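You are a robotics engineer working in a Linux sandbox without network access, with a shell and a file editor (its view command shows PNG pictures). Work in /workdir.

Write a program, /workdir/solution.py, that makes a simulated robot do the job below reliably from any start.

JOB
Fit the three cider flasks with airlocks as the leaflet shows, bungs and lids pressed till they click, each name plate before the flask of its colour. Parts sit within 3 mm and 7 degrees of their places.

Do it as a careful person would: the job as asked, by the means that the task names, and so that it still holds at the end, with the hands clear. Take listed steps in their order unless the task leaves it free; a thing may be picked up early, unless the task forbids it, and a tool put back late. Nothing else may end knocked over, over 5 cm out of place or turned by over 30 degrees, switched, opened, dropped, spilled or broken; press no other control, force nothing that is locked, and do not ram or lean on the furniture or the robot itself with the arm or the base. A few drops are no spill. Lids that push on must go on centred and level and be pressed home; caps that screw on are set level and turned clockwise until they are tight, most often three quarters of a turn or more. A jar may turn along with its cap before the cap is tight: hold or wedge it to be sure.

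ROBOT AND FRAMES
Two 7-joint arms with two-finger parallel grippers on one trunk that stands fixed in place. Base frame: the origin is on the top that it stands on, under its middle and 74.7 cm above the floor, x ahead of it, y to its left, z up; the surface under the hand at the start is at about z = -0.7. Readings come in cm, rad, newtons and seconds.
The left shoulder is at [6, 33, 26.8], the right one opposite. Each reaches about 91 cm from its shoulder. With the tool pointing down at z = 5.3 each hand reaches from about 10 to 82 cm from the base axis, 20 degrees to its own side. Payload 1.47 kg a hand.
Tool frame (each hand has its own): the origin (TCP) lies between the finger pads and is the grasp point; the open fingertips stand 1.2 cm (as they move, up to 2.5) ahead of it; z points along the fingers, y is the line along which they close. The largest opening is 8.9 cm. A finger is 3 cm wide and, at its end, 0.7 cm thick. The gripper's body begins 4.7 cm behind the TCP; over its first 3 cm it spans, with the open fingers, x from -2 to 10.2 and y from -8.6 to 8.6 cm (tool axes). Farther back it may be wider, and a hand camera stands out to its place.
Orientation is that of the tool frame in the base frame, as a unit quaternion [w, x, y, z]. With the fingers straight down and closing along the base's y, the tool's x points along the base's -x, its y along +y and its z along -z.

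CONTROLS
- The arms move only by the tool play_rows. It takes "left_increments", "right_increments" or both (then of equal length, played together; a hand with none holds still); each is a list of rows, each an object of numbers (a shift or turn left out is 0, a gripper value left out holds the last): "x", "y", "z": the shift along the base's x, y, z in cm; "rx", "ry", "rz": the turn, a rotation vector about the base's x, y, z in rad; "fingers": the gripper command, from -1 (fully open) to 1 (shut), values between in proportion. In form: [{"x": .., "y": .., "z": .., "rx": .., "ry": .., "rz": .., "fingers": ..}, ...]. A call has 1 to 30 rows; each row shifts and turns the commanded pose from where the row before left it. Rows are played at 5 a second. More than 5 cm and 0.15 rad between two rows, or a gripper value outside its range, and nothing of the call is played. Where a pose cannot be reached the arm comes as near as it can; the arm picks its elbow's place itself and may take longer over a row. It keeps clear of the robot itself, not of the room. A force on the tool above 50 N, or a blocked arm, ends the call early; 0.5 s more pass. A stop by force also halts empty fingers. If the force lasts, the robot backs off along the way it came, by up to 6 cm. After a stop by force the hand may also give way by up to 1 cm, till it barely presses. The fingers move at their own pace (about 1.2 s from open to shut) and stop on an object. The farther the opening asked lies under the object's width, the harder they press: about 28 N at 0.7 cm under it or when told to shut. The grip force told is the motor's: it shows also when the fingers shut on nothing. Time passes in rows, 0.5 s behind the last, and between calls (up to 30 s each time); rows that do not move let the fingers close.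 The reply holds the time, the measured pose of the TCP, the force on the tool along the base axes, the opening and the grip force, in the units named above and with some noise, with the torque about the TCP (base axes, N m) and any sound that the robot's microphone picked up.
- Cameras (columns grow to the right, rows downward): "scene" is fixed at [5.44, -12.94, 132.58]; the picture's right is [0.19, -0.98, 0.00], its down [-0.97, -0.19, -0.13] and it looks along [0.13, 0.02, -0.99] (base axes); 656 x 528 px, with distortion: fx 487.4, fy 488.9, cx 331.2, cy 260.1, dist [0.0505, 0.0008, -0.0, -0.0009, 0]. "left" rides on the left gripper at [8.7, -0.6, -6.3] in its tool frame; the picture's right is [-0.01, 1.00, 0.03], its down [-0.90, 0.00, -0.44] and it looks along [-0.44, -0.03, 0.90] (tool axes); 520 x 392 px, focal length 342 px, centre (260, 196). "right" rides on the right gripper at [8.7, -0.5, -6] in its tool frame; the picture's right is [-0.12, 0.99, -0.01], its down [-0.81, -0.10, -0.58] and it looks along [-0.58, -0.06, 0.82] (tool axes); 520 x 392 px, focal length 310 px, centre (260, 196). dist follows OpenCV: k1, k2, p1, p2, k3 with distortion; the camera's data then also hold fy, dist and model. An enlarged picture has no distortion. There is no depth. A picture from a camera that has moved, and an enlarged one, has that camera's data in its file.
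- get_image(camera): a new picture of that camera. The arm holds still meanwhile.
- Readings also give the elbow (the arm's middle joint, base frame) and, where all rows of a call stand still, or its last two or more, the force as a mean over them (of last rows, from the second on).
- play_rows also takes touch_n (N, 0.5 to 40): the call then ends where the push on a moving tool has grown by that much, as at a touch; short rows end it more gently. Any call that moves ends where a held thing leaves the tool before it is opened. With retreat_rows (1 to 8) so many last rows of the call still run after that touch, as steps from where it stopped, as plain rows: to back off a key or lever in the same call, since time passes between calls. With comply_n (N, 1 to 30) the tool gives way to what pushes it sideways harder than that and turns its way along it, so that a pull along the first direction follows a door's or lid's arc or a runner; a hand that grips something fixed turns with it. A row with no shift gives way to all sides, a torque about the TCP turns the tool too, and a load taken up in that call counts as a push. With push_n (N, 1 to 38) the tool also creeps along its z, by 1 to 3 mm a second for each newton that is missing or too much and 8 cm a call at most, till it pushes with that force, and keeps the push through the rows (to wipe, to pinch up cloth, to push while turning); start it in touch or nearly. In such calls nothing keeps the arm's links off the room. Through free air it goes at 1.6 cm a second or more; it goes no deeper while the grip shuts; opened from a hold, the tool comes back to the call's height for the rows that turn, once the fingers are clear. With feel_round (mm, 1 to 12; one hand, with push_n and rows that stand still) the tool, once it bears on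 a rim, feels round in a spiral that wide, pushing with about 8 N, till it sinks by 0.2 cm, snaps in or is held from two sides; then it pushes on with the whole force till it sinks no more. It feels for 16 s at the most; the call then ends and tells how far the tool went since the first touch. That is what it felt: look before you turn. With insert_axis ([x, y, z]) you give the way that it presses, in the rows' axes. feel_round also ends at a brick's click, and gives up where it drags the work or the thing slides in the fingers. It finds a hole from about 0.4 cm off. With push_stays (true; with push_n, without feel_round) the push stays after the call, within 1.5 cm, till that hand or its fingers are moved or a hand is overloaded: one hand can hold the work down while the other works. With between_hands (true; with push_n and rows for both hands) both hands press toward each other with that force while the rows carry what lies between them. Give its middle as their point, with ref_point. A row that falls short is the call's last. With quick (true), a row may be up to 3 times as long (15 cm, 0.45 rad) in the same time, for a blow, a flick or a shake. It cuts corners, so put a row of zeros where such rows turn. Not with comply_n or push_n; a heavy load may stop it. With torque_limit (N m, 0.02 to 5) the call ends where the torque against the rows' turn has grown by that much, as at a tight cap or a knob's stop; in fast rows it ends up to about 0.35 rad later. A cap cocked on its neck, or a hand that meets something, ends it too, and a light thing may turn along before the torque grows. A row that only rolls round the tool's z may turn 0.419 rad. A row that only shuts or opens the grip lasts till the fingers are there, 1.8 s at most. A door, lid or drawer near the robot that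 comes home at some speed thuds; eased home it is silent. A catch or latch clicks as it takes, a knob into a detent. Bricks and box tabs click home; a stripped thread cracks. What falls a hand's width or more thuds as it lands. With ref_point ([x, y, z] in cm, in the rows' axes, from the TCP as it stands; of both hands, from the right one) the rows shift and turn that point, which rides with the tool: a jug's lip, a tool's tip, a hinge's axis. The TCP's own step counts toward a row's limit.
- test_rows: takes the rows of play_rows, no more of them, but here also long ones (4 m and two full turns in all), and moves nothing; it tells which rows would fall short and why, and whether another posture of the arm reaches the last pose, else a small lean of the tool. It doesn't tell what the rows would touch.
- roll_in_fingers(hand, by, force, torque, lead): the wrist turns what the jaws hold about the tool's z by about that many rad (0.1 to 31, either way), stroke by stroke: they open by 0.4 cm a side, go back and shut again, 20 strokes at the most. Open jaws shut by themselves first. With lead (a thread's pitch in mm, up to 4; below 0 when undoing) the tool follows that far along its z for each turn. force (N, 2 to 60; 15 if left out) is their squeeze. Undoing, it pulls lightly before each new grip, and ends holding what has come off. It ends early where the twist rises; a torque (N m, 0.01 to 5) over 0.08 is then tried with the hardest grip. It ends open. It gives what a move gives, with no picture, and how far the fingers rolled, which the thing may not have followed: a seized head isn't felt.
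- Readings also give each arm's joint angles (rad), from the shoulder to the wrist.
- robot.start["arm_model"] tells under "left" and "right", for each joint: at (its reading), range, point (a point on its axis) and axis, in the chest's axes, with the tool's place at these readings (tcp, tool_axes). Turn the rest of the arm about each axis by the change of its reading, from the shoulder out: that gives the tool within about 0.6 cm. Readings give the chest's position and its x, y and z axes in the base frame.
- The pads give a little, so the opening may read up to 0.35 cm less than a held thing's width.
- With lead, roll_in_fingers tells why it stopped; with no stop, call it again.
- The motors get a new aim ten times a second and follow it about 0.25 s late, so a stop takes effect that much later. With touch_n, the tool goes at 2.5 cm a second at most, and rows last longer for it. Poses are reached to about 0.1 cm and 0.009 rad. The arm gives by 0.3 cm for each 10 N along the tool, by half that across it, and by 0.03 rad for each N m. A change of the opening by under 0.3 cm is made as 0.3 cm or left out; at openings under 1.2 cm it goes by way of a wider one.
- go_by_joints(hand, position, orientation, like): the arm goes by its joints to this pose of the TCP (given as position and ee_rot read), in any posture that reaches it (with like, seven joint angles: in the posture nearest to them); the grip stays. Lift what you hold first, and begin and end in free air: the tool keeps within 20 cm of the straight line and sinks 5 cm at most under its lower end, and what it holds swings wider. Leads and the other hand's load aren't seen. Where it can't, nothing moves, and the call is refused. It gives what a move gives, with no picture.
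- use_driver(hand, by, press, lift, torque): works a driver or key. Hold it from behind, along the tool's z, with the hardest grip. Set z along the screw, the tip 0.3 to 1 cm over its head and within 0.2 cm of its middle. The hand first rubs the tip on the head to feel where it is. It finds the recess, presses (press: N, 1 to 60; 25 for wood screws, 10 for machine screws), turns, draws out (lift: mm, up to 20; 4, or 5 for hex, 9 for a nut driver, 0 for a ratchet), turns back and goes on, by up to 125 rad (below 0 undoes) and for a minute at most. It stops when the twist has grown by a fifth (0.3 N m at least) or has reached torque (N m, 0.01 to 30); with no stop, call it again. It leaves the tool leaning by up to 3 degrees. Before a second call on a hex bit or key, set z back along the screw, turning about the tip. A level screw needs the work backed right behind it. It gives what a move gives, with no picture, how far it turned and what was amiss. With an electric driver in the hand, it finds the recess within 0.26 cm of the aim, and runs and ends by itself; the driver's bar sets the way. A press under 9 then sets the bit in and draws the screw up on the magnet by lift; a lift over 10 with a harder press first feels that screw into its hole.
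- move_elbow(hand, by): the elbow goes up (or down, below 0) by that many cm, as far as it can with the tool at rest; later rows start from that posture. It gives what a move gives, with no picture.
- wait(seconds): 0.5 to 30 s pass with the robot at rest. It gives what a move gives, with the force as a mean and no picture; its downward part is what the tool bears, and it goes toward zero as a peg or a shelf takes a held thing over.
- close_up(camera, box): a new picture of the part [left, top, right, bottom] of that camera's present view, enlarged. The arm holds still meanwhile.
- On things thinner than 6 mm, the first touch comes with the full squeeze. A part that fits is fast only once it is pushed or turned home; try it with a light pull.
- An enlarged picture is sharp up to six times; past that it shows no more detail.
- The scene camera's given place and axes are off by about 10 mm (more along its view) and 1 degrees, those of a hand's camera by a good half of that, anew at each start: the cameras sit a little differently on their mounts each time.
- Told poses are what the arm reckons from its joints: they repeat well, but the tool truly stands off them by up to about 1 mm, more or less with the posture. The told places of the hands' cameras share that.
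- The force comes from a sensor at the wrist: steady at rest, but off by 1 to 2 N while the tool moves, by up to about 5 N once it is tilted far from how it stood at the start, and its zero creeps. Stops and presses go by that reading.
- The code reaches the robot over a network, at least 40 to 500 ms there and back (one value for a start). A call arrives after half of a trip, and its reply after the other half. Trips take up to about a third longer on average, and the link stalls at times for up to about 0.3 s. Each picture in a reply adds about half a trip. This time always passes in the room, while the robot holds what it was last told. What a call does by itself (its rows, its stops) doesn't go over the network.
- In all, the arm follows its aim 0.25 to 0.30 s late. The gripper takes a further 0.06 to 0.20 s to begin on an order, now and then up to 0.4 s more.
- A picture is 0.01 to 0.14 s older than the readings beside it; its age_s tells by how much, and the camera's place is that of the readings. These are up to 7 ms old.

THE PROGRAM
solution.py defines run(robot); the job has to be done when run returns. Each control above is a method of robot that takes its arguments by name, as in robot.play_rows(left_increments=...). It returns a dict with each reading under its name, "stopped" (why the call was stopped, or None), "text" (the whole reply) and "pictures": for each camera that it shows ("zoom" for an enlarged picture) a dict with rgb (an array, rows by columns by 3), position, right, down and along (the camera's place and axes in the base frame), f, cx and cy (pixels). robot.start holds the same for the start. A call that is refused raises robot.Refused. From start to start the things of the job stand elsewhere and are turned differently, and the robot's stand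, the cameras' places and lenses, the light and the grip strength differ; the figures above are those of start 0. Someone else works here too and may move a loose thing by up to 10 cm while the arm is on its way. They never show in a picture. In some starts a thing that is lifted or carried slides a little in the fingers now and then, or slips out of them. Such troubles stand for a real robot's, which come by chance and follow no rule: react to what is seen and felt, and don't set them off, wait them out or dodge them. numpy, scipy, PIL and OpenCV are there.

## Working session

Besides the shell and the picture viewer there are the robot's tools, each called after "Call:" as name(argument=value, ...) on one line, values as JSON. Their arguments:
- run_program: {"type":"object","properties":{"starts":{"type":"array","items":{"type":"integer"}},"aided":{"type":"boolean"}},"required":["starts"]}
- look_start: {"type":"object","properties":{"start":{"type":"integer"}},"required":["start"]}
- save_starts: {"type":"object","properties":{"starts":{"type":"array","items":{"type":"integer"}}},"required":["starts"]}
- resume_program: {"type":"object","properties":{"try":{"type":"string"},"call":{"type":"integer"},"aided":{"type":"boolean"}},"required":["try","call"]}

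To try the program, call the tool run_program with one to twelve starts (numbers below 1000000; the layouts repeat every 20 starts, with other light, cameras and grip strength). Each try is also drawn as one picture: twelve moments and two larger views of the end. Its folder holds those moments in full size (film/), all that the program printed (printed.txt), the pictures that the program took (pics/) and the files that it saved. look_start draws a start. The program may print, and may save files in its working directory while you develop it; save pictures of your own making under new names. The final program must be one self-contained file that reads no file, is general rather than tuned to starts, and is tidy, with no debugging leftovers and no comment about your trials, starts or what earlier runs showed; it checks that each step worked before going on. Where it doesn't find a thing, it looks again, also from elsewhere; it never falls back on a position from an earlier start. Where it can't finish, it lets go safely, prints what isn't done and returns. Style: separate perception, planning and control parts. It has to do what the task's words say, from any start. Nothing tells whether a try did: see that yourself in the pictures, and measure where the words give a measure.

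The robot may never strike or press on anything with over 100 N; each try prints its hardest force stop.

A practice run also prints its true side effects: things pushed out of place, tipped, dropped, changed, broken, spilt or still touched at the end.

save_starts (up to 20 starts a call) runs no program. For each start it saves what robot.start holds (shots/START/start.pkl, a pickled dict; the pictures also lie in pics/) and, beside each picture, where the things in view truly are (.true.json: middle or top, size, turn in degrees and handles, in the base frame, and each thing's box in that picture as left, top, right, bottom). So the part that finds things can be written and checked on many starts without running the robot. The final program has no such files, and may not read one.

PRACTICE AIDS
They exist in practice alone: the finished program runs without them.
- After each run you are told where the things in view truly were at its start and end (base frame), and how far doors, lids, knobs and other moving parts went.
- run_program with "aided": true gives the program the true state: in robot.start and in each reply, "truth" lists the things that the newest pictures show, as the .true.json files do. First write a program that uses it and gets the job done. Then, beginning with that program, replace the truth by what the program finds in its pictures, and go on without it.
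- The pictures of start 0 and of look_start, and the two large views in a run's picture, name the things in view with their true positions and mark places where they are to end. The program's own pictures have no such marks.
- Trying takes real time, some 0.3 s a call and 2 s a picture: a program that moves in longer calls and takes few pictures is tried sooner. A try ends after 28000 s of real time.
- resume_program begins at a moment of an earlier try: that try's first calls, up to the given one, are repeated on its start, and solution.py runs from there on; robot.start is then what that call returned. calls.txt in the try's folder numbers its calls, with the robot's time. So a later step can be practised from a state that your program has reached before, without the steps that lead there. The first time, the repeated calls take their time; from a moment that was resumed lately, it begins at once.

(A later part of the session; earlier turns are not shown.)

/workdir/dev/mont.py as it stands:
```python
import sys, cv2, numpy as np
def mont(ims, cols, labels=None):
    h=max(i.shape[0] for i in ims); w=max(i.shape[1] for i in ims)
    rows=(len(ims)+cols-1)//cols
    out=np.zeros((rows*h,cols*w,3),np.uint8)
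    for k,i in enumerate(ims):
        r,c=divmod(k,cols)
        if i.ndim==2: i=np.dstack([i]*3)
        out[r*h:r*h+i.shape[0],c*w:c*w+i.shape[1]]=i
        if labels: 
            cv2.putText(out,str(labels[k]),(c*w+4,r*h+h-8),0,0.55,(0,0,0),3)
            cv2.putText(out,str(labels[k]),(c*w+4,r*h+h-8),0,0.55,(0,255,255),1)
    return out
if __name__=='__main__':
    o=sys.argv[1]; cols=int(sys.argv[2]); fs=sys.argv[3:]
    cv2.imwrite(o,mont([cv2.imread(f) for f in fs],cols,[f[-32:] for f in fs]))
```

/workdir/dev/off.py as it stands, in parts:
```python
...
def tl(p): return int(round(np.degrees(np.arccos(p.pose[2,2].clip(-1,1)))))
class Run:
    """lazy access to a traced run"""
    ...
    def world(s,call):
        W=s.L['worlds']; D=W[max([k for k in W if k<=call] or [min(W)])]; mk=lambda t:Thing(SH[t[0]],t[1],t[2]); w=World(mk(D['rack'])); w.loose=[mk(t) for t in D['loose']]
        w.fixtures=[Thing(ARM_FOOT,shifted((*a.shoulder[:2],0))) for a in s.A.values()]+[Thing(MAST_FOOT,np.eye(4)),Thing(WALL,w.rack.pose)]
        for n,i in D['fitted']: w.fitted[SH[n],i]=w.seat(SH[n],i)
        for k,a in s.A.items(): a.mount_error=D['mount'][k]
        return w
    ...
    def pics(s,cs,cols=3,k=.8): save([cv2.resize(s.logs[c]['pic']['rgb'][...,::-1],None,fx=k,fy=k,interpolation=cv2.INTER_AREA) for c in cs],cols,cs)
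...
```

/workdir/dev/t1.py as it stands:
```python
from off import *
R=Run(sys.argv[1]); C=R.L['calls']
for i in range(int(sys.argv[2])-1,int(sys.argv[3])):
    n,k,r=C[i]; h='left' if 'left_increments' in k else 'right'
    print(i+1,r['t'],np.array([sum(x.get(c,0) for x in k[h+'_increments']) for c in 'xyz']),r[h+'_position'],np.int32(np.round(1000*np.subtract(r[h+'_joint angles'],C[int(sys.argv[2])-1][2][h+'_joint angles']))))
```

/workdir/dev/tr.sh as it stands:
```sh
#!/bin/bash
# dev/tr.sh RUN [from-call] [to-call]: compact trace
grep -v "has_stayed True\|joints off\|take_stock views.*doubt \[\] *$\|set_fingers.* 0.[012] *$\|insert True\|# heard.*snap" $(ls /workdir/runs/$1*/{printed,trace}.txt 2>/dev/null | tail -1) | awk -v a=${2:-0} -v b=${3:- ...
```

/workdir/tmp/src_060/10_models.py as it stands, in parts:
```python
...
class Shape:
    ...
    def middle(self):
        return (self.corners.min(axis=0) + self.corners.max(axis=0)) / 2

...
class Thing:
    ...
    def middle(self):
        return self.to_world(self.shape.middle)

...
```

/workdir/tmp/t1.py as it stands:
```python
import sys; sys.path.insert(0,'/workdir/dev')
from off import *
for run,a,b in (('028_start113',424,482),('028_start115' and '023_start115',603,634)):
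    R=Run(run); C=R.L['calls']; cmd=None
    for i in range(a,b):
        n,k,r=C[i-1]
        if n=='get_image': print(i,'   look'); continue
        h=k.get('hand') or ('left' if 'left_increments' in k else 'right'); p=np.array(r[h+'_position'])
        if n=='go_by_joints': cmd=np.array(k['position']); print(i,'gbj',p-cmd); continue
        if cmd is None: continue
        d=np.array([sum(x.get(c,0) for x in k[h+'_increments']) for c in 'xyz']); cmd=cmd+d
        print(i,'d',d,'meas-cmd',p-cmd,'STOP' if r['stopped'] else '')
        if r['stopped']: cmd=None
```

```bash
cd /workdir/dev; ./tr.sh 061_start241 | wc -l; ./tr.sh 061_start241 | tail -70
```

```text
269
 412 1434 press_home None c2 
 416 1439 ==== right bung@[-6.61 22.08 0.74]/0 w3.7 tilt 15->15 seat True 
 422 1451 follow_up bung@[-6.3 21.96 0.74]/0 err[0.1 -0.04 0.14]/0 s1.00 l0.41
 427 1460 set_fingers 2.23 -> 3.20 25.3 
 436 1473 find_held moved [-0.02 0.05 -0.02] 0.2deg err[-0.09 -0.15 0.12]/0 
 436 1473 rack_offset [-0.11 -0.21 0.02] 
 439 1478 sink 4.0 -> 0.07 c2 
 440 1481 sink 28.0 -> -0.16 c3 
 444 1486 ==== None (6s)
 448 1497 look_at [72.85 40.92 1.34] 
 450 1500 look_at [72.85 40.92 1.34] 
 452 1503 look_at [63.56 28.27 1.34] 
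 454 1506 look_at [63.56 28.27 1.34] 
 456 1509 look_at [54.84 37.76 1.34] 
 458 1511 look_at [54.84 37.76 1.34] 
 458 1511 take_stock views 6 missing [('cup', 3)] doubt [cup@[63.67 28.36 1.27]/90 cup@[40.21 24.27 4.45]/0] (22s)
 460 1536 look_at [63.67 28.36 1.27] 
 460 1536 take_stock views 7 missing [('cup', 3)] doubt [cup@[63.7 27.91 2.97]/164 cup@[40.21 24.27 4.45]/0] (9s)
 462 1549 look_at [40.21 24.27 4.45] 
 462 1549 take_stock views 8 missing [('cup', 2)] doubt [cup@[25.81 6.49 2.77]/90 cup@[54.28 21.79 2.77]/90] (10s)
 464 1563 look_at [94.45 51.59 0.34] 
 464 1563 take_stock views 9 missing [('cup', 2)] doubt [cup@[25.81 6.49 2.77]/90 cup@[54.28 21.79 2.77]/90] (10s)
 467 1577 look_at [25.81 6.49 2.77] 
 467 1577 take_stock views 10 missing [('cup', 2)] doubt [cup@[25.91 6.25 1.27]/90 cup@[54.28 21.79 2.77]/90] (12s)
 469 1592 look_at [25.91 6.25 1.27] 
 469 1592 take_stock views 11 missing [('cup', 2)] doubt [cup@[25.9 6.28 1.27]/90] (14s)
 471 1609 look_at [83.89 10.49 0.34] 
 471 1609 take_stock views 12 missing [('cup', 2)] doubt [cup@[25.9 6.28 1.27]/90] (14s)
 474 1628 look_at [25.9 6.28 1.27] 
 474 1628 take_stock views 13 missing [('cup', 2)] doubt [] (14s)
 478 1649 look_at [97.66 18.64 0.34] 
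 478 1649 take_stock views 14 missing [('cup', 2)] doubt [] (14s)
 480 1666 look_at [69.55 74.04 0.34] 
 480 1666 take_stock views 15 missing [('cup', 2)] doubt [] (15s)
 482 1683 look_at [79.04 2.98 0.34] 
 482 1683 take_stock views 16 missing [('cup', 2)] doubt [] (15s)
 484 1702 ==== left cup@[63.7 27.91 2.97]/164 w3.9 tilt 16->16 seat False 
 489 1714 follow_up cup@[63.32 29.38 2.77]/90 err[7.62 -13.12 -0.03]/0 s0.68 l0.23
Setback: the cup does not lie as it was seen.
 490 1718 ==== None (3s)
 492 1724 look_at [72.75 40.94 1.34] 
 494 1726 look_at [72.75 40.94 1.34] 
 496 1729 look_at [63.32 29.38 1.34] 
 498 1732 look_at [63.32 29.38 1.34] 
 498 1732 take_stock views 4 missing [('cup', 3)] doubt [cup@[63.67 28.18 1.27]/90 cup@[53.36 22.19 1.27]/90] (19s)
 500 1754 look_at [63.67 28.18 1.27] 
 500 1754 take_stock views 5 missing [('cup', 3)] doubt [cup@[61.93 28.66 1.27]/90] (8s)
 502 1764 look_at [37.78 41.32 0.34] 
 502 1764 take_stock views 6 missing [('cup', 2)] doubt [cup@[40.31 24.74 2.95]/0] (9s)
 504 1776 look_at [40.31 24.74 2.95] 
 504 1776 take_stock views 7 missing [('cup', 2)] doubt [cup@[27.77 8.94 2.77]/90] (8s)
 506 1789 look_at [27.77 8.94 2.77] 
 506 1789 take_stock views 8 missing [('cup', 2)] doubt [cup@[45.11 16.88 2.97]/164] (11s)
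 509 1805 look_at [95.46 49.86 0.34] 
 509 1805 take_stock views 9 missing [('cup', 2)] doubt [cup@[45.11 16.88 2.97]/164] (11s)
 511 1819 look_at [45.11 16.88 2.97] 
 511 1819 take_stock views 10 missing [('cup', 2)] doubt [] (12s)
 514 1836 look_at [55.08 63.16 0.34] 
 514 1836 take_stock views 11 missing [('cup', 2)] doubt [] (13s)
 516 1852 look_at [85.61 11.51 0.34] 
 516 1852 take_stock views 12 missing [('cup', 2)] doubt [] (13s)
 518 1868 look_at [99.38 19.65 0.34] 
 518 1868 take_stock views 13 missing [('cup', 2)] doubt [] (13s)
 520 1883 look_at [76.44 78.11 0.34] 
 520 1883 take_stock views 14 missing [('cup', 2)] doubt [] (14s)
 523 1902 look_at [71.76 -8.29 0.34] 
 523 1902 take_stock views 15 missing [('cup', 2)] doubt [] (13s)
 526 1920 look_at [28.48 -17.62 0.34] 
 526 1920 take_stock views 16 missing [('cup', 2)] doubt [] (13s)
 # calls 526 pics 135 sim 1920 robot wall 1405 own 1295
```

```bash
cd /workdir/dev; ./tr.sh 061_start241 | head -200 | grep -v "look_at\|set_fingers\|rack_offset\|find_held" | cut -c1-150 | head -120; ls ../runs/061_start241*/ ; cat ../runs/061_start241*/printed.txt | tail -30 | cut -c1-1500
```

```text
 4 7 calibrate [48.14 24.02 0.86] 1.057 0.30 
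 4 7 find_rack None (2s)
 9 17 calibrate [45.5 24.5 -0.78] 0.928 0.67 
 9 17 find_rack rack@[45.5 24.5 7.43]/0 (3s)
 29 55 calibrate [45.33 24.66 -0.92] 0.926 0.67 
 29 55 match_plates [red yellow green] 
 29 55 take_stock views 12 missing [('green', 1), ('cup', 3)] doubt [green@[19.47 3.43 1.81]/0 lid@[34.7 10.35 0.23]/0 lid@[63. 27.09 0.23]/0 cup@[44.
 31 87 take_stock views 13 missing [('cup', 3)] doubt [cup@[44.01 15.82 2.52]/90 cup@[61.52 26.46 1.02]/90 cup@[52.07 21.78 2.73]/164] (13s)
 33 106 take_stock views 14 missing [('cup', 3)] doubt [cup@[44.01 15.82 2.52]/90 cup@[61.52 26.46 1.02]/90 cup@[76.56 9.31 1.02]/90 cup@[53.87 22.7 2
 36 121 take_stock views 15 missing [('cup', 3)] doubt [cup@[44.01 15.82 2.52]/90 cup@[61.52 26.46 1.02]/90 cup@[76.56 9.31 1.02]/90 cup@[53.87 22.7 2
 38 135 take_stock views 16 missing [('cup', 3)] doubt [cup@[61.31 26.13 1.02]/90 cup@[76.56 9.31 1.02]/90] (11s)
 40 148 take_stock views 17 missing [('cup', 3)] doubt [] (10s)
 42 161 take_stock views 18 missing [('cup', 3)] doubt [] (12s)
 47 180 take_stock views 19 missing [('cup', 3)] doubt [cup@[-0.99 27.75 1.02]/90] (11s)
 53 205 take_stock views 20 missing [('cup', 3)] doubt [cup@[32.99 10.47 2.52]/90] (14s)
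 58 227 take_stock views 21 missing [('cup', 3)] doubt [cup@[32.99 10.47 2.52]/90] (12s)
 60 244 take_stock views 22 missing [('cup', 3)] doubt [cup@[32.93 10.52 2.52]/90] (13s)
 62 259 take_stock views 23 missing [('cup', 3)] doubt [] (13s)
 64 276 take_stock views 24 missing [('cup', 3)] doubt [] (14s)
 66 291 take_stock views 25 missing [('cup', 3)] doubt [] (12s)
 70 311 take_stock views 26 missing [('cup', 3)] doubt [] (13s)
 75 332 take_stock views 27 missing [('cup', 3)] doubt [] (13s)
 75 332 take_stock views 27 missing [('cup', 3)] doubt [] (13s)
 82 378 sink 6.0 -> 0.26 c0 
 84 382 calibrate [45.32 24.64 -0.66] 0.920 0.65 
 84 382 ==== left yellow@[12.87 0.44 2.06]/0 w4.4 tilt 23->23 seat True (2s)
 88 391 follow_up yellow@[13.28 0.39 2.06]/0 err[0.18 -0.11 0.16]/0 s0.66 l0.38
 103 416 sink 4.0 -> -0.15 c0 
 104 417 sink 8 -> -0.02 c0 
 108 421 find_seated [0.03 0.08 0.]/0 err[-0.02 -0.05 0.12]/0 
 109 424 ==== left red@[26.03 6.61 2.06]/0 w4.4 tilt 0->0 seat True 
 113 432 follow_up red@[26.24 6.54 2.06]/0 err[0.04 -0.06 0.16]/0 s0.66 l0.44
 115 436 has_stayed False 
Setback: the red has been moved.
 121 446 take_stock views 2 missing [('cup', 3)] doubt [] (7s)
 126 462 take_stock views 3 missing [('cup', 3)] doubt [] (6s)
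 128 471 take_stock views 4 missing [('cup', 3)] doubt [cup@[33.69 11.44 2.97]/164] (7s)
 133 488 take_stock views 5 missing [('cup', 3)] doubt [cup@[52.67 36.02 1.27]/90] (9s)
 135 501 take_stock views 6 missing [('cup', 3)] doubt [cup@[52.67 36.02 1.27]/90] (9s)
 138 516 take_stock views 7 missing [('cup', 3)] doubt [] (11s)
 140 529 take_stock views 8 missing [('cup', 3)] doubt [] (11s)
 143 547 take_stock views 9 missing [('cup', 3)] doubt [] (11s)
 147 565 take_stock views 10 missing [('cup', 3)] doubt [] (12s)
 149 581 take_stock views 11 missing [('cup', 3)] doubt [] (12s)
 152 600 take_stock views 12 missing [('cup', 3)] doubt [cup@[13.53 0.82 1.27]/90] (11s)
 159 628 take_stock views 13 missing [('cup', 3)] doubt [cup@[52.49 35.91 1.27]/90] (10s)
 164 657 take_stock views 14 missing [('cup', 3)] doubt [cup@[51.57 19.74 4.47]/164] (12s)
 167 675 take_stock views 15 missing [('cup', 3)] doubt [cup@[51.57 19.74 4.47]/164] (12s)
 171 693 take_stock views 16 missing [('cup', 3)] doubt [] (13s)
 173 710 ==== left red@[26.12 6.57 2.06]/0 w4.4 tilt 8->8 seat True 
 178 720 follow_up red@[26.34 6.6 2.06]/0 err[0.14 -0. 0.16]/0 s0.67 l0.43
 180 725 has_stayed False 
Setback: the red has been moved.
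 186 735 take_stock views 2 missing [('cup', 3)] doubt [cup@[33.32 10.49 1.27]/90] (6s)
 190 750 take_stock views 3 missing [('cup', 3)] doubt [cup@[33.32 10.49 1.27]/90] (6s)
 194 765 take_stock views 4 missing [('cup', 3)] doubt [] (8s)
 198 781 take_stock views 5 missing [('cup', 3)] doubt [] (8s)
 201 797 take_stock views 6 missing [('cup', 3)] doubt [] (9s)
 205 815 take_stock views 7 missing [('cup', 3)] doubt [] (10s)
 211 836 take_stock views 8 missing [('cup', 3)] doubt [] (11s)
 213 849 take_stock views 9 missing [('cup', 3)] doubt [] (11s)
 216 865 take_stock views 10 missing [('cup', 3)] doubt [] (12s)
 219 882 take_stock views 11 missing [('cup', 3)] doubt [] (10s)
 223 901 take_stock views 12 missing [('cup', 3)] doubt [] (10s)
 229 922 take_stock views 13 missing [('cup', 3)] doubt [] (9s)
 233 938 take_stock views 14 missing [('cup', 3)] doubt [cup@[63.5 27.13 1.27]/90] (10s)
 236 954 take_stock views 15 missing [('cup', 3)] doubt [cup@[63.5 27.13 1.27]/90] (11s)
 240 972 take_stock views 16 missing [('cup', 3)] doubt [cup@[63.56 28.27 1.27]/90] (12s)
 242 988 ==== left red@[26.15 6.59 2.06]/0 w4.4 tilt 15->15 seat True 
 247 999 follow_up red@[26.33 6.52 2.06]/0 err[0.13 -0.08 0.16]/0 s0.66 l0.38
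 249 1003 has_stayed False 
Setback: the red has been moved.
 255 1012 take_stock views 2 missing [('cup', 2)] doubt [cup@[34.5 25.42 1.27]/90 cup@[13.53 0.48 2.97]/164] (5s)
 259 1026 take_stock views 3 missing [('cup', 2)] doubt [cup@[34.5 25.42 1.27]/90 cup@[13.53 0.48 2.97]/164] (6s)
 262 1037 take_stock views 4 missing [('cup', 2)] doubt [cup@[53.37 37.27 2.77]/90] (7s)
 264 1046 take_stock views 5 missing [('cup', 2)] doubt [cup@[52.66 34.76 4.47]/164] (8s)
 269 1064 take_stock views 6 missing [('cup', 2)] doubt [cup@[52.66 34.76 4.47]/164] (7s)
 275 1080 take_stock views 7 missing [('cup', 2)] doubt [cup@[53.04 36.81 1.27]/90] (10s)
 277 1092 take_stock views 8 missing [('cup', 2)] doubt [cup@[42.09 14.41 1.27]/90] (11s)
 280 1111 take_stock views 9 missing [('cup', 2)] doubt [cup@[42.09 14.41 1.27]/90] (10s)
 284 1129 take_stock views 10 missing [('cup', 2)] doubt [cup@[51.91 20.19 1.27]/90] (10s)
 286 1142 take_stock views 11 missing [('cup', 2)] doubt [cup@[54.59 23.2 2.97]/164] (9s)
 288 1156 take_stock views 12 missing [('cup', 2)] doubt [cup@[54.59 23.2 2.97]/164] (10s)
 291 1171 take_stock views 13 missing [('cup', 2)] doubt [cup@[54.84 37.76 1.27]/90] (11s)
 293 1184 take_stock views 14 missing [('cup', 1)] doubt [] (13s)
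 295 1199 take_stock views 15 missing [('cup', 1)] doubt [] (12s)
 300 1221 take_stock views 16 missing [('cup', 1)] doubt [] (12s)
 304 1243 ==== right red@[26.06 6.55 2.06]/0 w0.7 tilt 38->38 seat True 
 308 1252 follow_up red@[25.97 6.45 2.06]/0 err[-0.23 -0.15 0.16]/0 s0.61 l0.43
 320 1275 sink 4.0 -> 0.02 c0 
 324 1280 find_standing moved [0.02 0.02 -0.] err[-0.25 -0.12 0.13]/0 
 328 1286 sink 4.0 -> -0.04 c0 
 328 1286 insert_edge_on True c0 
 329 1287 sink 8 -> 0.00 c0 
 333 1292 find_seated [-0.02 0.02 0.]/0 err[-0.06 -0.06 0.12]/0 
 334 1296 ==== right green@[19.54 3.54 2.06]/0 w4.4 tilt 0->0 seat True 
 338 1303 follow_up green@[19.53 3.61 2.06]/0 err[-0.07 0.11 0.16]/0 s0.67 l0.54
 353 1330 sink 4.0 -> 0.02 c0 
 354 1331 sink 8 -> 0.01 c0 
 358 1335 find_seated [0. -0.09 0.]/0 err[0.06 -0.08 0.12]/0 
 359 1338 ==== left bung@[82.47 24.79 0.74]/0 w3.7 tilt 15->15 seat True 
 365 1349 follow_up bung@[82.53 25.1 0.74]/0 err[0.03 0.2 0.14]/0 s1.00 l0.46
 380 1374 sink 4.0 -> 0.16 c0 
 381 1377 sink 28.0 -> -0.77 c1 
 385 1383 ==== right bung@[20.83 18.63 0.74]/0 w3.7 tilt 30->30 seat True 
 391 1394 follow_up bung@[20.89 18.61 0.74]/0 err[-0.11 -0.29 0.14]/0 s1.00 l0.48
 406 1420 sink 4.0 -> 0.03 c1 
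 407 1423 sink 28.0 -> -0.05 c1 
 412 1434 sink 40 -> -0.15 c2 
 412 1434 press_home None c2 
calls.txt
film
film.png
log.pkl
pics
printed.txt
solution.py
trace.txt
watchdog.txt
    ~~~~~~~~~^^^^^
  File "solution.py", line 2127, in park
    self.travel(arm, arm.parking)
    ~~~~~~~~~~~^^^^^^^^^^^^^^^^^^
  File "solution.py", line 2118, in travel
    self.swing(arm, stop)
    ~~~~~~~~~~^^^^^^^^^^^
  File "solution.py", line 2095, in swing
    unhindered = not self.call("go_by_joints", hand=arm.side, position=track[-1, :3, 3].tolist(),
                     ~~~~~~~~~^^^^^^^^^^^^^^^^^^^^^^^^^^^^^^^^^^^^^^^^^^^^^^^^^^^^^^^^^^^^^^^^^^^
                               orientation=[w, x, y, z], like=posture.tolist())["stopped"]
                               ^^^^^^^^^^^^^^^^^^^^^^^^^^^^^^^^^^^^^^^^^^^^^^^^
  File "solution.py", line 1989, in call
    reply = getattr(self.robot, control)(**arguments)
  File "/workdir/dev/rec.py", line 18, in f
    try: r=getattr(s.r,n)(**k)
           ~~~~~~~~~~~~~~^^^^^
           ~~~~~~~~~~~~^^
    nap()
    ~~~^^
       ~~~~~~~~~~~~~^^^^^^^^^^^^^^^^^^^^
  File "/workdir/dev/rec.py", line 4, in h
    def h(*a): raise KeyboardInterrupt('watchdog')
               ^^^^^^^^^^^^^^^^^^^^^^^^^^^^^^^^^^^
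KeyboardInterrupt: watchdog
```

```bash
cd /workdir/dev; cat off.py; cat ../src/20_perception.py
```

```text
import sys,pickle,time,glob,re; sys.path.insert(0,'/workdir/dev')
from lib import *
import lib
from mont import mont
np.set_printoptions(suppress=True,precision=2,linewidth=170)
def load(run,sel=None):
    L=pickle.load(open(run+'/log.pkl','rb')); A={s:Arm(s,L['start']) for s in('left','right')}; V=[]; T={}
    for i,l in enumerate(L['log']):
        if sel is not None and i not in sel: continue
        for a in A.values(): a.read(l['state'])
        a=A[l['cam']]; o=A['left' if l['cam']=='right' else 'right']
        v=View(l['pic'],a,np.vstack([MAST,a.link_spheres(a.posture),o.spheres(o.posture)])); v.tag=l['tag']; v.truth=l.get('truth'); v.state=l['state']; V.append(v)
        for t in l.get('truth') or []: T[t['name'],tuple(np.round(t['centre'][:2]))]=t
    return A,V,list(T.values())
def draw(v,things,screens=(),k=1,mask=False):
    im=cv2.resize(v.rgb[...,::-1].astype(np.uint8),None,fx=k,fy=k,interpolation=cv2.INTER_CUBIC if k>1 else cv2.INTER_AREA)
    if mask: cv2.drawContours(im,cv2.findContours(cv2.resize(np.uint8(np.isfinite(v.robot_distance)),None,fx=k,fy=k),1,1)[0],-1,(255,255,0),1)
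    for t in things:
        if t is None: continue
        if not any(s.spacing for s in t.shape.solids): P=t.to_world(np.linspace((-100,0,0),(100,0,0),200))
        else: P,_=t.edges(v.eye)
        P=P[v.shows(P,[s for s in screens if s is not t])]
        for u in (v.project(P)+.5)*k-.5: cv2.circle(im,tuple(np.int32(u*16).tolist()),12 if k>1 else 8,(255,0,255),-1,cv2.LINE_AA,4)
    return im
def crop(v,t,things,size=200,screens=()):
    c=v.project(t.middle); r=max(12,1.35*t.radius*v.focal/length(t.middle-v.eye)); k=size/2/r
    M=np.array([[k,0,size/2-k*c[0]],[0,k,size/2-k*c[1]]]); im=cv2.warpAffine(v.rgb[...,::-1].astype(np.uint8),M,(size,size),flags=cv2.INTER_CUBIC)
    for t in things:
        P,_=t.edges(v.eye); P=P[v.shows(P,[s for s in (*screens,v.fingers) if s.shape is not t.shape])]
        for u in v.project(P)@M[:,:2].T+M[:,2]: cv2.circle(im,tuple(np.int32(u*16).tolist()),10,(255,0,255),-1,cv2.LINE_AA,4)
    return im
def err(a): s,t=difference(np.eye(4),a.mount_error); return np.r_[s,np.degrees(t)]
def yaw(t): return np.degrees(np.arctan2(t.pose[1,0],t.pose[0,0]))
def save(ims,cols,labels=None,f='a'): cv2.imwrite(f'/workdir/tmp/{f}.jpg',mont(ims,cols,labels))
NAMES={'airlock cup':CUP,'airlock bell':BELL,'rubber bung':BUNG,'airlock lid':LID,'red name plate':PLATES[0],'yellow name plate':PLATES[1],'green name plate':PLATES[2],'slotted block':BLOCK,'airlock rest':REST}
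SCALES={0:1.065,1:.923,2:.981,3:.959,4:1.013,5:1.032,6:.933,7:.928,8:.959,9:1.076,10:.928,11:1.004,12:.946,13:1.047,14:1.0,15:1.043,16:1.0,17:.975,18:.969,19:1.004}
def true_things(T,s):
    out=[]
    for t in T:
        if t['name'] in NAMES and t['tilt']<3:
            out.append(Thing(NAMES[t['name']],shifted((*t['centre'][:2],t['foot_top_z'][0]))@turned(Z,np.radians(t['yaw'])),s))
    return out
def surveys(): return sorted(glob.glob('/workdir/runs/01[234]_*'),key=lambda r:int(r.split('start')[-1])%20)
def thing_of(t,s,table):
    n=t['name']; Y_=turned(Z,np.radians(t['yaw']))
    if n=='leaflet': return Thing(LEAFLET,shifted((*t['centre'][:2],table))@Y_@shifted((0,-t['size'][1]/2,0)),t['size'][0]/43)
    sh=NAMES[n]
    return Thing(sh,shifted(t['centre'])@Y_@turned(X,np.radians(t['tilt']))@shifted(-s*sh.middle),s)
def true_world(n,run=None):
    A,V,T=load(run or surveys()[n]); P,s,E=pickle.load(open('/workdir/data/racks.pkl','rb'))[n]
    for k in A: A[k].mount_error=E[k]
    w=World(Thing(RACK,P,s)); w.fixtures=[Thing(WALL,P),Thing(MAST_FOOT,np.eye(4))]+[Thing(ARM_FOOT,shifted((*a.shoulder[:2],0))) for a in A.values()]
    dz=w.table-np.median([t['foot_top_z'][0] for t in T if 'plate' not in t['name']])
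    for t in T:
        th=thing_of(t,s,w.table-dz); th.pose=shifted(dz*Z)@th.pose; w.loose.append(th)
    return w,A,V
def tilt(g): return int(round(np.degrees(np.arccos(np.clip(-g.pose[2,2],-1,1))*(1 if g.pose[2,0]<0 else -1))))
SH={s.name:s for s in (RACK,BLOCK,REST,LEAFLET,ARM_FOOT,WALL,*KINDS)}
def full_world(n):
    """true world, completed by found furniture and the found direction of lying cups"""
    w,A,V=true_world(n)
    for name,P,s in pickle.load(open(f'/workdir/data/found{n}.pkl','rb')):
        t=Thing(SH[name],P,s)
        if t.shape not in KINDS and w.missing(t.shape) and (n,t.shape)!=(14,REST): w.loose.append(t)
        for p in w.parts(CUP):
            if t.shape is CUP and not is_upright(p) and length(p.middle-t.middle)<1.5 and p.pose[:3,2]@P[:3,2]<0: p.pose=shifted(p.middle)@turned(Z,np.pi)@shifted(-p.middle)@p.pose
    for a in A.values(): a.parking=parking(w,a)
    return w,A,V
SH[MAST_FOOT.name]=MAST_FOOT
def replay(run,call):
    """world as last dumped before a call, the arms, and the views by call number"""
    run=glob.glob(f'/workdir/runs/{run}*')[0]; L=pickle.load(open(run+'/log.pkl','rb')); A,V,_=load(run); W=L['worlds']; D=W[max([k for k in W if k<=call] or [min(W)])]
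    mk=lambda t:Thing(SH[t[0]],t[1],t[2]); w=World(mk(D['rack'])); w.loose=[mk(t) for t in D['loose']]
    w.fixtures=[Thing(ARM_FOOT,shifted((*a.shoulder[:2],0))) for a in A.values()]+[Thing(MAST_FOOT,np.eye(4)),Thing(WALL,w.rack.pose)]
    for n,i in D['fitted']: w.fitted[SH[n],i]=w.seat(SH[n],i)
    st=[c[2] for c in L['calls'][:call] if 'left_position' in c[2]][-1]
    for k,a in A.items(): a.mount_error=D['mount'][k]; a.parking=parking(w,a); a.read(st)
    return w,A,{int(v.tag[1:]):v for v in V},L
def calls(L,a,b):
    for i in range(a,b+1):
        n,k,r=L['calls'][i-1]
        if n=='get_image' or isinstance(r,str): print(i,n,r if isinstance(r,str) else ''); continue
        h=k.get('hand') or ('left' if 'left_increments' in k else 'right'); rows=k.get(h+'_increments',[])
        print(i,n[:4],h[0],len(rows),np.array([sum(x.get(c,0) for x in rows) for c in 'xyz']),{a:b for a,b in k.items() if a in('touch_n','push_n')},'t',r['t'],r[h+'_position'],'F',r[h+'_force'],'w',r[h+'_gripper_width'],r[h+'_gripper_force'],(r['stopped'] or '')[:90],r.get('heard',''))
def tl(p): return int(round(np.degrees(np.arccos(p.pose[2,2].clip(-1,1)))))
class Run:
    """lazy access to a traced run"""
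    def __init__(s,run):
        s.dir=glob.glob(f'/workdir/runs/{run}*')[0]; s.L=L=pickle.load(open(s.dir+'/log.pkl','rb')); s.txt=open((glob.glob(s.dir+'/trace.txt')+[s.dir+'/printed.txt'])[0]).read()
        s.A={k:Arm(k,L['start']) for k in('left','right')}; s.logs={int(l['tag'][1:]):l for l in L['log']}
    def world(s,call):
        W=s.L['worlds']; D=W[max([k for k in W if k<=call] or [min(W)])]; mk=lambda t:Thing(SH[t[0]],t[1],t[2]); w=World(mk(D['rack'])); w.loose=[mk(t) for t in D['loose']]
        w.fixtures=[Thing(ARM_FOOT,shifted((*a.shoulder[:2],0))) for a in s.A.values()]+[Thing(MAST_FOOT,np.eye(4)),Thing(WALL,w.rack.pose)]
        for n,i in D['fitted']: w.fitted[SH[n],i]=w.seat(SH[n],i)
        for k,a in s.A.items(): a.mount_error=D['mount'][k]
        return w
    def arms(s,call):
        w=s.world(call); st=[c[2] for c in s.L['calls'][:call] if 'left_position' in c[2]][-1]
        for a in s.A.values(): a.parking=parking(w,a); a.read(st)
        return list(s.A.values())
    def view(s,c):
        l=s.logs[c]
        for a in s.A.values(): a.read(l['state'])
        a=s.A[l['cam']]; o=s.A['left' if l['cam']=='right' else 'right']
        v=View(l['pic'],a,np.vstack([MAST,a.link_spheres(a.posture),o.spheres(o.posture)])); v.truth=l.get('truth'); return v
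    def pics(s,cs,cols=3,k=.8): save([cv2.resize(s.logs[c]['pic']['rgb'][...,::-1],None,fx=k,fy=k,interpolation=cv2.INTER_AREA) for c in cs],cols,cs)
    def lines(s,name): return [(int(m[1]),SH[m[2]],np.array(m[3].split(),float),int(m[4])) for m in re.finditer(rf'^ *(\d+) +\d+ {name} (.*?)@\[(.*?)\]/(\d+)',s.txt,re.M)]
# ======================================================================================
# Perception: pictures, and fitting the edges of a model to them
# ======================================================================================

EDGE_CONTRAST = 0.08  # the relative change of colour at which an edge counts half
EDGE_NOISE = 1.5  # px
MODEL_ERROR = 0.06
BALL = unit(np.array([step for step in itertools.product((-1, 0, 1), repeat=3) if any(step)], float))


def ramp(values, zero, one):
    return np.clip((values - zero) / (one - zero), 0, 1)


def sampled(image, pixels):
    """An image's values at a two-dimensional array of pixel positions."""
    return cv2.remap(image, pixels.astype(np.float32), None, cv2.INTER_LINEAR, borderMode=cv2.BORDER_REPLICATE)


def tints_of(rgb):
    """Redness, yellowness and brightness on a logarithmic scale, along the last axis."""
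    red, green, blue = np.moveaxis(np.log(rgb + np.float32(8)), -1, 0)
    return np.stack([red - green, green - blue, (red + green + blue) / 3], axis=-1)


class View:
    """A picture from a hand's camera, with the robot as it stood at that moment."""

    def __init__(self, picture, arm, robot_spheres):
        self.rgb = np.asarray(picture["rgb"], np.float32)
        self.size = self.rgb.shape[1::-1]
        self.focal, self.centre = picture["f"], np.array([picture["cx"], picture["cy"]]) - 0.5
        self.arm, self.told_pose = arm, camera_pose(picture)
        self.tool = self.told_pose @ inverse(arm.mount)
        self.fingers = Thing(finger_shape(arm.opening), self.tool)
        self.robot_distance = np.full(self.rgb.shape[:2], np.inf, np.float32)
        self.chances = {}  # by kind of part, how likely each pixel is to show one
        distances = length(robot_spheres[:, :3] - self.eye) - robot_spheres[:, 3]
        for index in np.argsort(-distances):
            *centre, radius = robot_spheres[index]
            self.paint(self.robot_distance, centre + (radius + 1.4) * BALL, distances[index])

    @property
    def pose(self):
        return self.told_pose @ self.arm.mount_error

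    @property
    def eye(self):
        return self.pose[:3, 3]

    @property
    def rays(self):
        pixels = np.stack(np.meshgrid(*map(np.arange, self.size)), axis=-1)
        return (pixels - self.centre) / self.focal @ self.pose[:3, :2].T + self.pose[:3, 2]

    def zoom(self, thing):
        """How many pixels a centimetre of a thing spans."""
        return self.focal / length(thing.middle - self.eye)

    def project(self, points):
        pose = self.pose
        local = (points - pose[:3, 3]) @ pose[:3, :3]
        return self.centre + self.focal * local[..., :2] / np.maximum(local[..., 2:], 0.5)

    def paint(self, image, corners, value):
        if ((corners - self.eye) @ self.pose[:3, 2]).max() > 2:
            cv2.fillConvexPoly(image, cv2.convexHull(np.int32(self.project(corners) * 8)), value, shift=3)

    def silhouette(self, things, grown=0):
        mask = np.zeros(self.rgb.shape[:2], np.uint8)
        for thing in things:
            for solid in thing.shape.solids:
                self.paint(mask, thing.to_world(solid.corners), 1)
        return cv2.dilate(mask, np.ones((2 * grown + 1,) * 2, np.uint8)) > 0

    def uncovered(self, things):
        """The pixels that show neither the robot nor any of the things."""
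        return np.isinf(self.robot_distance) & ~self.silhouette([self.fingers], 6) & ~self.silhouette(things, 2)

    def shows(self, points, screens=()):
        """Whether each point is in the picture, and behind neither an arm nor one of the screens."""
        eye, pixels = self.eye, self.project(points)
        shown = np.all((pixels > 3) & (pixels < np.subtract(self.size, 4)), axis=1)
        columns, rows = pixels[shown].round().astype(int).T
        shown[shown] = self.robot_distance[rows, columns] > length(points[shown] - eye)
        rays = unit(points - eye)
        for screen in screens:
            near = shown & (length(np.cross(rays, screen.middle - eye)) < screen.radius + 0.2)
            if near.any():
                shown[near] = ~screen.hides(eye, points[near], 0.1)
        return shown

    @property
    def tints(self):
        return tints_of(cv2.GaussianBlur(self.rgb, (0, 0), 0.8))

    def seen_from_above(self, image, frame, cells, pitch):
        """An image of this view laid out on a grid in the xy plane of a frame; rows run along y."""
        lens = np.array([[self.focal, 0, self.centre[0]], [0, self.focal, self.centre[1]], [0, 0, 1]])
        to_pixels = lens @ (inverse(self.pose) @ frame)[:3, [0, 1, 3]] * (pitch, pitch, 1)
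        return cv2.warpPerspective(np.float32(image), to_pixels, cells, flags=cv2.INTER_LINEAR | cv2.WARP_INVERSE_MAP)


def freedom(shifts=(), turns=(), growth=0.0):
    """The ways in which a thing may be off: rows of shift, turn and growth, each as large as is usual."""
    rows = [[*shift, 0, 0, 0, 0] for shift in shifts] + [[0, 0, 0, *turn, 0] for turn in turns]
    rows = np.array(rows + [[0, 0, 0, 0, 0, 0, growth]])
    return rows[rows.any(axis=1)]


def sliding(shift, turn=0.0, rise=0.0, growth=0.0):
    """The freedom of a thing that stands on something level."""
    return freedom([shift * X, shift * Y, rise * Z], [turn * Z], growth)


def varied(thing, change):
    middle = thing.middle
    pose = shifted(middle + change[:3]) @ turned(change[3:6]) @ shifted(-middle) @ thing.pose
    return replace(thing, pose=pose, scale=thing.scale * np.exp(change[6]))


class Trace:
    """The edges of a thing that a view shows, and the picture's edges across each of them."""

    def __init__(self, thing, view, screens, reach):
        points, tangents = thing.edges(view.eye, 4 / view.zoom(thing))
        screens = [screen for screen in (*screens, view.fingers) if screen.shape is not thing.shape
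                   or length(screen.middle - thing.middle) > 0.5 * thing.radius]
        shown = view.shows(points, screens)
        self.share_shown = shown.sum() / max(len(shown), 1)
        points, tangents = points[shown], tangents[shown]
        pixels = view.project(points)
        along = unit(view.project(points + 0.01 * tangents) - pixels)
        across = along[:, ::-1] * (1, -1)
        moved = view.project(points[:, None] + 0.01 * np.eye(3)) - pixels[:, None]
        rates = np.einsum("nij,nj->ni", moved, across) / 0.01
        growth = np.einsum("ni,ni->n", points - thing.pose[:3, 3], rates)
        self.thing_rates = np.column_stack([rates, np.cross(points - thing.middle, rates), growth])
        axes = view.pose[:3, :3]
        self.camera_rates = -np.hstack([rates @ axes, np.cross(points - view.eye, rates) @ axes])
        self.strengths = self.offsets = np.zeros((0, 2 * reach + 1), np.float32)
        if len(points):
            self.find_edges(view.rgb, view.chances.get(thing.shape), pixels, along, across, reach)

    def find_edges(self, rgb, chances, pixels, along, across, reach):
        """Edges count less where the thing's colour is on neither side of them."""
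        steps = np.arange(-reach - 2, reach + 3)
        lines = pixels[:, None] + steps[:, None] * across[:, None]
        before, on, after = (sampled(rgb, lines + side * along[:, None]) for side in (-1, 0, 1))
        colours = (before + on + after) / 3
        slopes = length(colours[:, 2:] - colours[:, :-2])
        left, middle, right = slopes[:, :-2], slopes[:, 1:-1], slopes[:, 2:]
        peaks = (middle > left) & (middle >= right)
        contrast = np.maximum(middle - length(after - before)[:, 2:-2], 0) / (length(colours[:, 2:-2]) + 40)
        self.strengths = peaks * contrast / (contrast + EDGE_CONTRAST)
        if chances is not None:
            self.strengths *= ramp(cv2.dilate(sampled(chances, lines), np.ones((1, 7), np.uint8)), -0.2, 0.5)[:, 2:-2]
        self.offsets = steps[2:-2] + peaks * (right - left) / np.maximum(2 * (2 * middle - left - right), 1e-6)

    def matches(self, width, change=np.zeros(7)):
        """For each sample, the offset and merit of the best edge within about width px of where a change puts it."""
        expected = (self.thing_rates @ change)[:, None]
        merits = self.strengths * np.exp(-0.5 * ((self.offsets - expected) / width) ** 2)
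        best = np.arange(len(merits)), merits.argmax(axis=1)
        return self.offsets[best], merits[best]


def best_change(thing, views, screens, free, finest):
    """The change of a thing that puts most of its edges on edges of the pictures."""
    zoom = max(view.zoom(thing) for view in views)
    sway = zoom * (length(free[:, :3]) + 0.6 * thing.radius * length(free[:, 3:])).max()
    reach = int(np.clip(3 * sway, 5, 90))
    traces = [Trace(thing, view, screens, reach) for view in views]
    strengths = np.vstack([trace.strengths for trace in traces])
    if len(strengths) < 8:
        return np.zeros(7)
    rates = np.float32(np.vstack([trace.thing_rates for trace in traces]) @ free.T)
    stride = 1 + len(rates) // 300
    strengths, rates = np.pad(strengths[::stride], ((0, 0), (1, 1))), rates[::stride]
    chance, count = np.random.default_rng(0), 20 * len(free) ** 2
    guesses, spread = np.zeros((1, len(free))), 1.3
    for _ in range(5):
        fresh = np.resize(guesses, (count, len(free))) + spread * chance.normal(size=(count, len(free)))
        guesses, spread = np.vstack([guesses, fresh]), spread * 0.5
        width = max(finest, 0.4 * sway * spread)
        evidence = cv2.dilate(strengths, np.ones((1, 2 * int(0.7 * width) + 1), np.uint8))
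        evidence = cv2.GaussianBlur(evidence, (2 * int(2 * width) + 1, 1), 0.7 * width)
        evidence[:, [0, -1]] = 0
        columns = np.clip(np.float32(guesses) @ rates.T + reach + 1.5, 0, 2 * reach + 2).astype(np.int32)
        scores = evidence[np.arange(len(rates)), columns].mean(axis=1) * (1 - 0.01 * length(guesses) ** 2)
        guesses = guesses[np.argsort(-scores)[:count // 16]]
    return guesses[0] @ free


def settle(thing, views, screens, free, widths=(2.5, 1.5, 1.2)):
    """Draws a thing that is nearly right onto the edges of the pictures, by least squares."""
    for width in widths:
        traces = [Trace(thing, view, screens, int(3 * width)) for view in views]
        offsets, merits = np.hstack([trace.matches(width) for trace in traces])
        rates = np.vstack([trace.thing_rates for trace in traces]) @ free.T
        weighted = rates.T * merits / EDGE_NOISE ** 2
        thing = varied(thing, np.linalg.solve(weighted @ rates + np.eye(len(free)), weighted @ offsets) @ free)
    return thing


def model_blur(thing, views):
    """How many pixels the edges may be off because the model is not exact."""
    return max([1.0] + [view.zoom(thing) * MODEL_ERROR for view in views])


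def fit(thing, views, screens, free, blur=1.0):
    """Searches for a thing within its freedom; with more blur, the views may disagree more."""
    blur *= model_blur(thing, views)
    rough = varied(thing, best_change(thing, views, screens, free, blur))
    return settle(rough, views, screens, free, np.multiply((2.5, 1.5, 1.2), blur))


def support(thing, views, screens, blur=1.0):
    """How well the pictures show the thing's edges where it is thought to be, from 0 to 1."""
    width = 1.2 * blur * model_blur(thing, views)
    merits = np.concatenate([Trace(thing, view, screens, int(3 * width)).matches(width)[1] for view in views])
    return merits.sum() / (len(merits) + 10)


def best_fit(guesses, views, screens, free, blur=1.0):
    """The guess that can be fitted to the views best, and its support."""
    def rated(things):
        return max(((thing, support(thing, views, screens, blur)) for thing in things), key=lambda pair: pair[1])

    best, _ = rated([fit(guess, views, screens, free, blur) for guess in guesses])
    return rated([best, fit(best, views, screens, 0.5 * free, blur)])


def share_shown(thing, views, screens):
    """How many whole sights of a thing the views add up to."""
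    return sum(Trace(thing, view, screens, 1).share_shown for view in views)


def calibrate(landmark, views, screens, rise=0.4):
    """Corrects the cameras' mounts so that all views agree on a standing landmark, and returns it.

    Its height may be off by about rise.
    """
    arms = list({view.arm: None for view in views})
    usual, free = np.array([0.5, 0.5, 0.5, 0.01, 0.01, 0.01]), sliding(1.2, 0.05, rise, 0.04)
    for leeway, width in ((1.2, 3), (0.8, 3), (0.5, 2), (0, 4), (0, 2), (0, 1.5), (0, 1.2)):
        errors = [np.concatenate(difference(np.eye(4), arm.mount_error)) / usual for arm in arms]
        pull = -np.concatenate([*errors, np.zeros(len(free))])
        normal = np.eye(len(pull))
        for view in views:
            loose = sliding(leeway, 0.02 * leeway, leeway)
            change = best_change(landmark, [view], screens, loose, 2.0) if leeway else np.zeros(7)
            trace = Trace(landmark, view, screens, int(3 * width + 40 * leeway))
            offsets, merits = trace.matches(width, change)
            rates = np.hstack([trace.camera_rates * usual, trace.thing_rates @ free.T])
            columns = np.r_[6 * arms.index(view.arm) + np.arange(6), -len(free):0]
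            weighted = rates.T * merits / EDGE_NOISE ** 2
            normal[np.ix_(columns, columns)] += weighted @ rates
            pull[columns] += weighted @ offsets
        steps = np.linalg.solve(normal, pull)
        for arm, step in zip(arms, steps[:-len(free)].reshape(-1, 6) * usual):
            arm.mount_error = arm.mount_error @ shifted(step[:3]) @ turned(step[3:])
        landmark = varied(landmark, steps[-len(free):] @ free)
    return landmark
```

```bash
cd /workdir/dev; cat > /tmp/a.py <<'E'
from off import *
R=Run('061_start241'); w=R.world(84)
cs=[]
for c,l in R.logs.items():
    T=[t for t in (l.get('truth') or []) if 'cup' in t['name']]
    if T and c<140: print(c,l['cam'],[(np.round(t['centre'],1).tolist(),t['tilt']) for t in T]); cs.append(c)
print([(t.shape.name,t.middle.round(1),tl(t)) for t in w.loose])
print(cs)
R.pics(cs[:9],3,.8)
E
PYTHONPATH=. python /tmp/a.py
```

```text
Traceback (most recent call last):
  File "/tmp/a.py", line 1, in <module>
    from off import *
  File "/workdir/dev/off.py", line 2, in <module>
    from lib import *
  File "/workdir/dev/lib.py", line 12, in <module>
    import cv2
ModuleNotFoundError: No module named 'cv2'
```

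View /workdir/tmp/a.jpg

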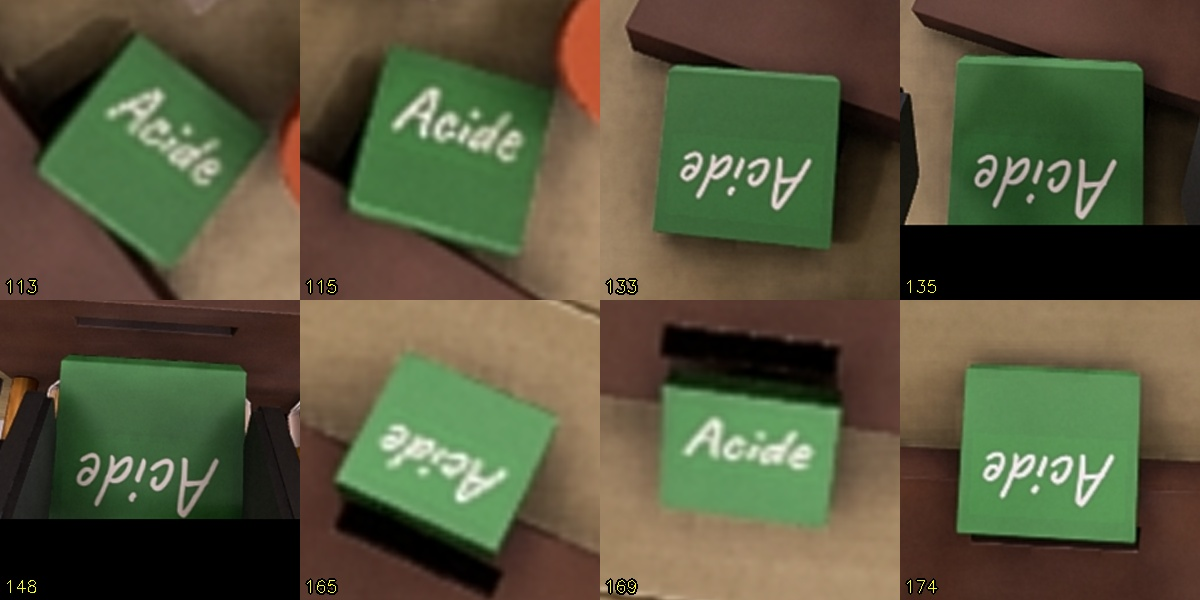

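```bash
cd /workdir/dev; cp /tmp/a.py t1.py; python t1.py
```

```text
2 right [([55.7, 42.5, 2.8], 0), ([92.1, 47.8, 2.8], 0), ([86.6, 63.5, 2.8], 0)]
4 left [([55.7, 42.5, 2.8], 0), ([92.1, 47.8, 2.8], 0), ([86.6, 63.5, 2.8], 0)]
6 left [([55.7, 42.5, 2.8], 0), ([92.1, 47.8, 2.8], 0), ([86.6, 63.5, 2.8], 0)]
9 right [([55.7, 42.5, 2.8], 0), ([92.1, 47.8, 2.8], 0), ([86.6, 63.5, 2.8], 0)]
12 right [([55.7, 42.5, 2.8], 0), ([92.1, 47.8, 2.8], 0), ([86.6, 63.5, 2.8], 0)]
14 right [([55.7, 42.5, 2.8], 0), ([92.1, 47.8, 2.8], 0), ([86.6, 63.5, 2.8], 0)]
16 right [([55.7, 42.5, 2.8], 0), ([92.1, 47.8, 2.8], 0), ([86.6, 63.5, 2.8], 0)]
18 right [([55.7, 42.5, 2.8], 0), ([92.1, 47.8, 2.8], 0), ([86.6, 63.5, 2.8], 0)]
22 left [([55.7, 42.5, 2.8], 0), ([92.1, 47.8, 2.8], 0), ([86.6, 63.5, 2.8], 0)]
24 left [([55.7, 42.5, 2.8], 0), ([92.1, 47.8, 2.8], 0), ([86.6, 63.5, 2.8], 0)]
27 left [([55.7, 42.5, 2.8], 0), ([92.1, 47.8, 2.8], 0), ([86.6, 63.5, 2.8], 0)]
29 left [([55.7, 42.5, 2.8], 0), ([92.1, 47.8, 2.8], 0), ([86.6, 63.5, 2.8], 0)]
31 left [([55.7, 42.5, 2.8], 0), ([92.1, 47.8, 2.8], 0), ([86.6, 63.5, 2.8], 0)]
33 left [([55.7, 42.5, 2.8], 0), ([92.1, 47.8, 2.8], 0), ([86.6, 63.5, 2.8], 0)]
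36 left [([55.7, 42.5, 2.8], 0), ([92.1, 47.8, 2.8], 0), ([86.6, 63.5, 2.8], 0)]
38 left [([55.7, 42.5, 2.8], 0), ([92.1, 47.8, 2.8], 0), ([86.6, 63.5, 2.8], 0)]
40 left [([55.7, 42.5, 2.8], 0), ([92.1, 47.8, 2.8], 0), ([86.6, 63.5, 2.8], 0)]
42 left [([55.7, 42.5, 2.8], 0), ([92.1, 47.8, 2.8], 0), ([86.6, 63.5, 2.8], 0)]
47 left [([55.7, 42.5, 2.8], 0), ([92.1, 47.8, 2.8], 0), ([86.6, 63.5, 2.8], 0)]
53 right [([55.7, 42.5, 2.8], 0), ([92.1, 47.8, 2.8], 0), ([86.6, 63.5, 2.8], 0)]
58 left [([55.7, 42.5, 2.8], 0), ([92.1, 47.8, 2.8], 0), ([86.6, 63.5, 2.8], 0)]
60 left [([55.7, 42.5, 2.8], 0), ([92.1, 47.8, 2.8], 0), ([86.6, 63.5, 2.8], 0)]
62 left [([55.7, 42.5, 2.8], 0), ([92.1, 47.8, 2.8], 0), ([86.6, 63.5, 2.8], 0)]
64 left [([55.7, 42.5, 2.8], 0), ([92.1, 47.8, 2.8], 0), ([86.6, 63.5, 2.8], 0)]
66 left [([55.7, 42.5, 2.8], 0), ([92.1, 47.8, 2.8], 0), ([86.6, 63.5, 2.8], 0)]
70 left [([55.7, 42.5, 2.8], 0), ([92.1, 47.8, 2.8], 0), ([86.6, 63.5, 2.8], 0)]
75 left [([55.7, 42.5, 2.8], 0), ([92.1, 47.8, 2.8], 0), ([86.6, 63.5, 2.8], 0)]
88 left [([55.7, 42.5, 2.8], 0), ([92.1, 47.8, 2.8], 0), ([86.6, 63.5, 2.8], 0)]
90 left [([55.7, 42.5, 2.8], 0), ([92.1, 47.8, 2.8], 0), ([86.6, 63.5, 2.8], 0)]
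100 left [([55.7, 42.5, 2.8], 0), ([92.1, 47.8, 2.8], 0), ([86.6, 63.5, 2.8], 0)]
108 left [([55.7, 42.5, 2.8], 0), ([92.1, 47.8, 2.8], 0), ([86.6, 63.5, 2.8], 0)]
113 left [([55.7, 42.5, 2.8], 0), ([92.1, 47.8, 2.8], 0), ([86.6, 63.5, 2.8], 0)]
115 left [([55.7, 42.5, 2.8], 0), ([92.1, 47.8, 2.8], 0), ([86.6, 63.5, 2.8], 0)]
119 left [([55.7, 42.5, 2.8], 0), ([92.1, 47.8, 2.8], 0), ([86.6, 63.5, 2.8], 0)]
121 left [([55.7, 42.5, 2.8], 0), ([92.1, 47.8, 2.8], 0), ([86.6, 63.5, 2.8], 0)]
126 right [([55.7, 42.5, 2.8], 0), ([92.1, 47.8, 2.8], 0), ([86.6, 63.5, 2.8], 0)]
128 right [([55.7, 42.5, 2.8], 0), ([92.1, 47.8, 2.8], 0), ([86.6, 63.5, 2.8], 0)]
133 left [([55.7, 42.5, 2.8], 0), ([92.1, 47.8, 2.8], 0), ([86.6, 63.5, 2.8], 0)]
135 left [([55.7, 42.5, 2.8], 0), ([92.1, 47.8, 2.8], 0), ([86.6, 63.5, 2.8], 0)]
138 left [([55.7, 42.5, 2.8], 0), ([92.1, 47.8, 2.8], 0), ([86.6, 63.5, 2.8], 0)]
[('leaflet', array([98.1, 12. , 12.5]), 0), ('lid', array([63. ,  9.5,  0.5]), 0), ('bell', array([65.9, 58.3,  1. ]), 0), ('lid', array([  9.7, -12.1,   0.5]), 0), ('lid', array([46.3, -3.5,  0.5]), 0), ('bell', array([72.9, 31.9,  1. ]), 0), ('bung', array([-6.6, 22.1,  0.7]), 0), ('bung', array([82.5, 24.8,  0.7]), 0), ('bell', array([75.6, 15.9,  1. ]), 0), ('bung', array([20.8, 18.8,  0.7]), 0), ('yellow name plate', array([12.9,  0.4,  2.1]), 0), ('red name plate', array([26. ,  6.6,  2.1]), 0), ('slotted block', array([19.4,  3.4,  0.1]), 0), ('airlock rest', array([72.8, 40.9,  1.9]), 90), ('green name plate', array([19.5,  3.5,  2.1]), 0)]
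[2, 4, 6, 9, 12, 14, 16, 18, 22, 24, 27, 29, 31, 33, 36, 38, 40, 42, 47, 53, 58, 60, 62, 64, 66, 70, 75, 88, 90, 100, 108, 113, 115, 119, 121, 126, 128, 133, 135, 138]
```

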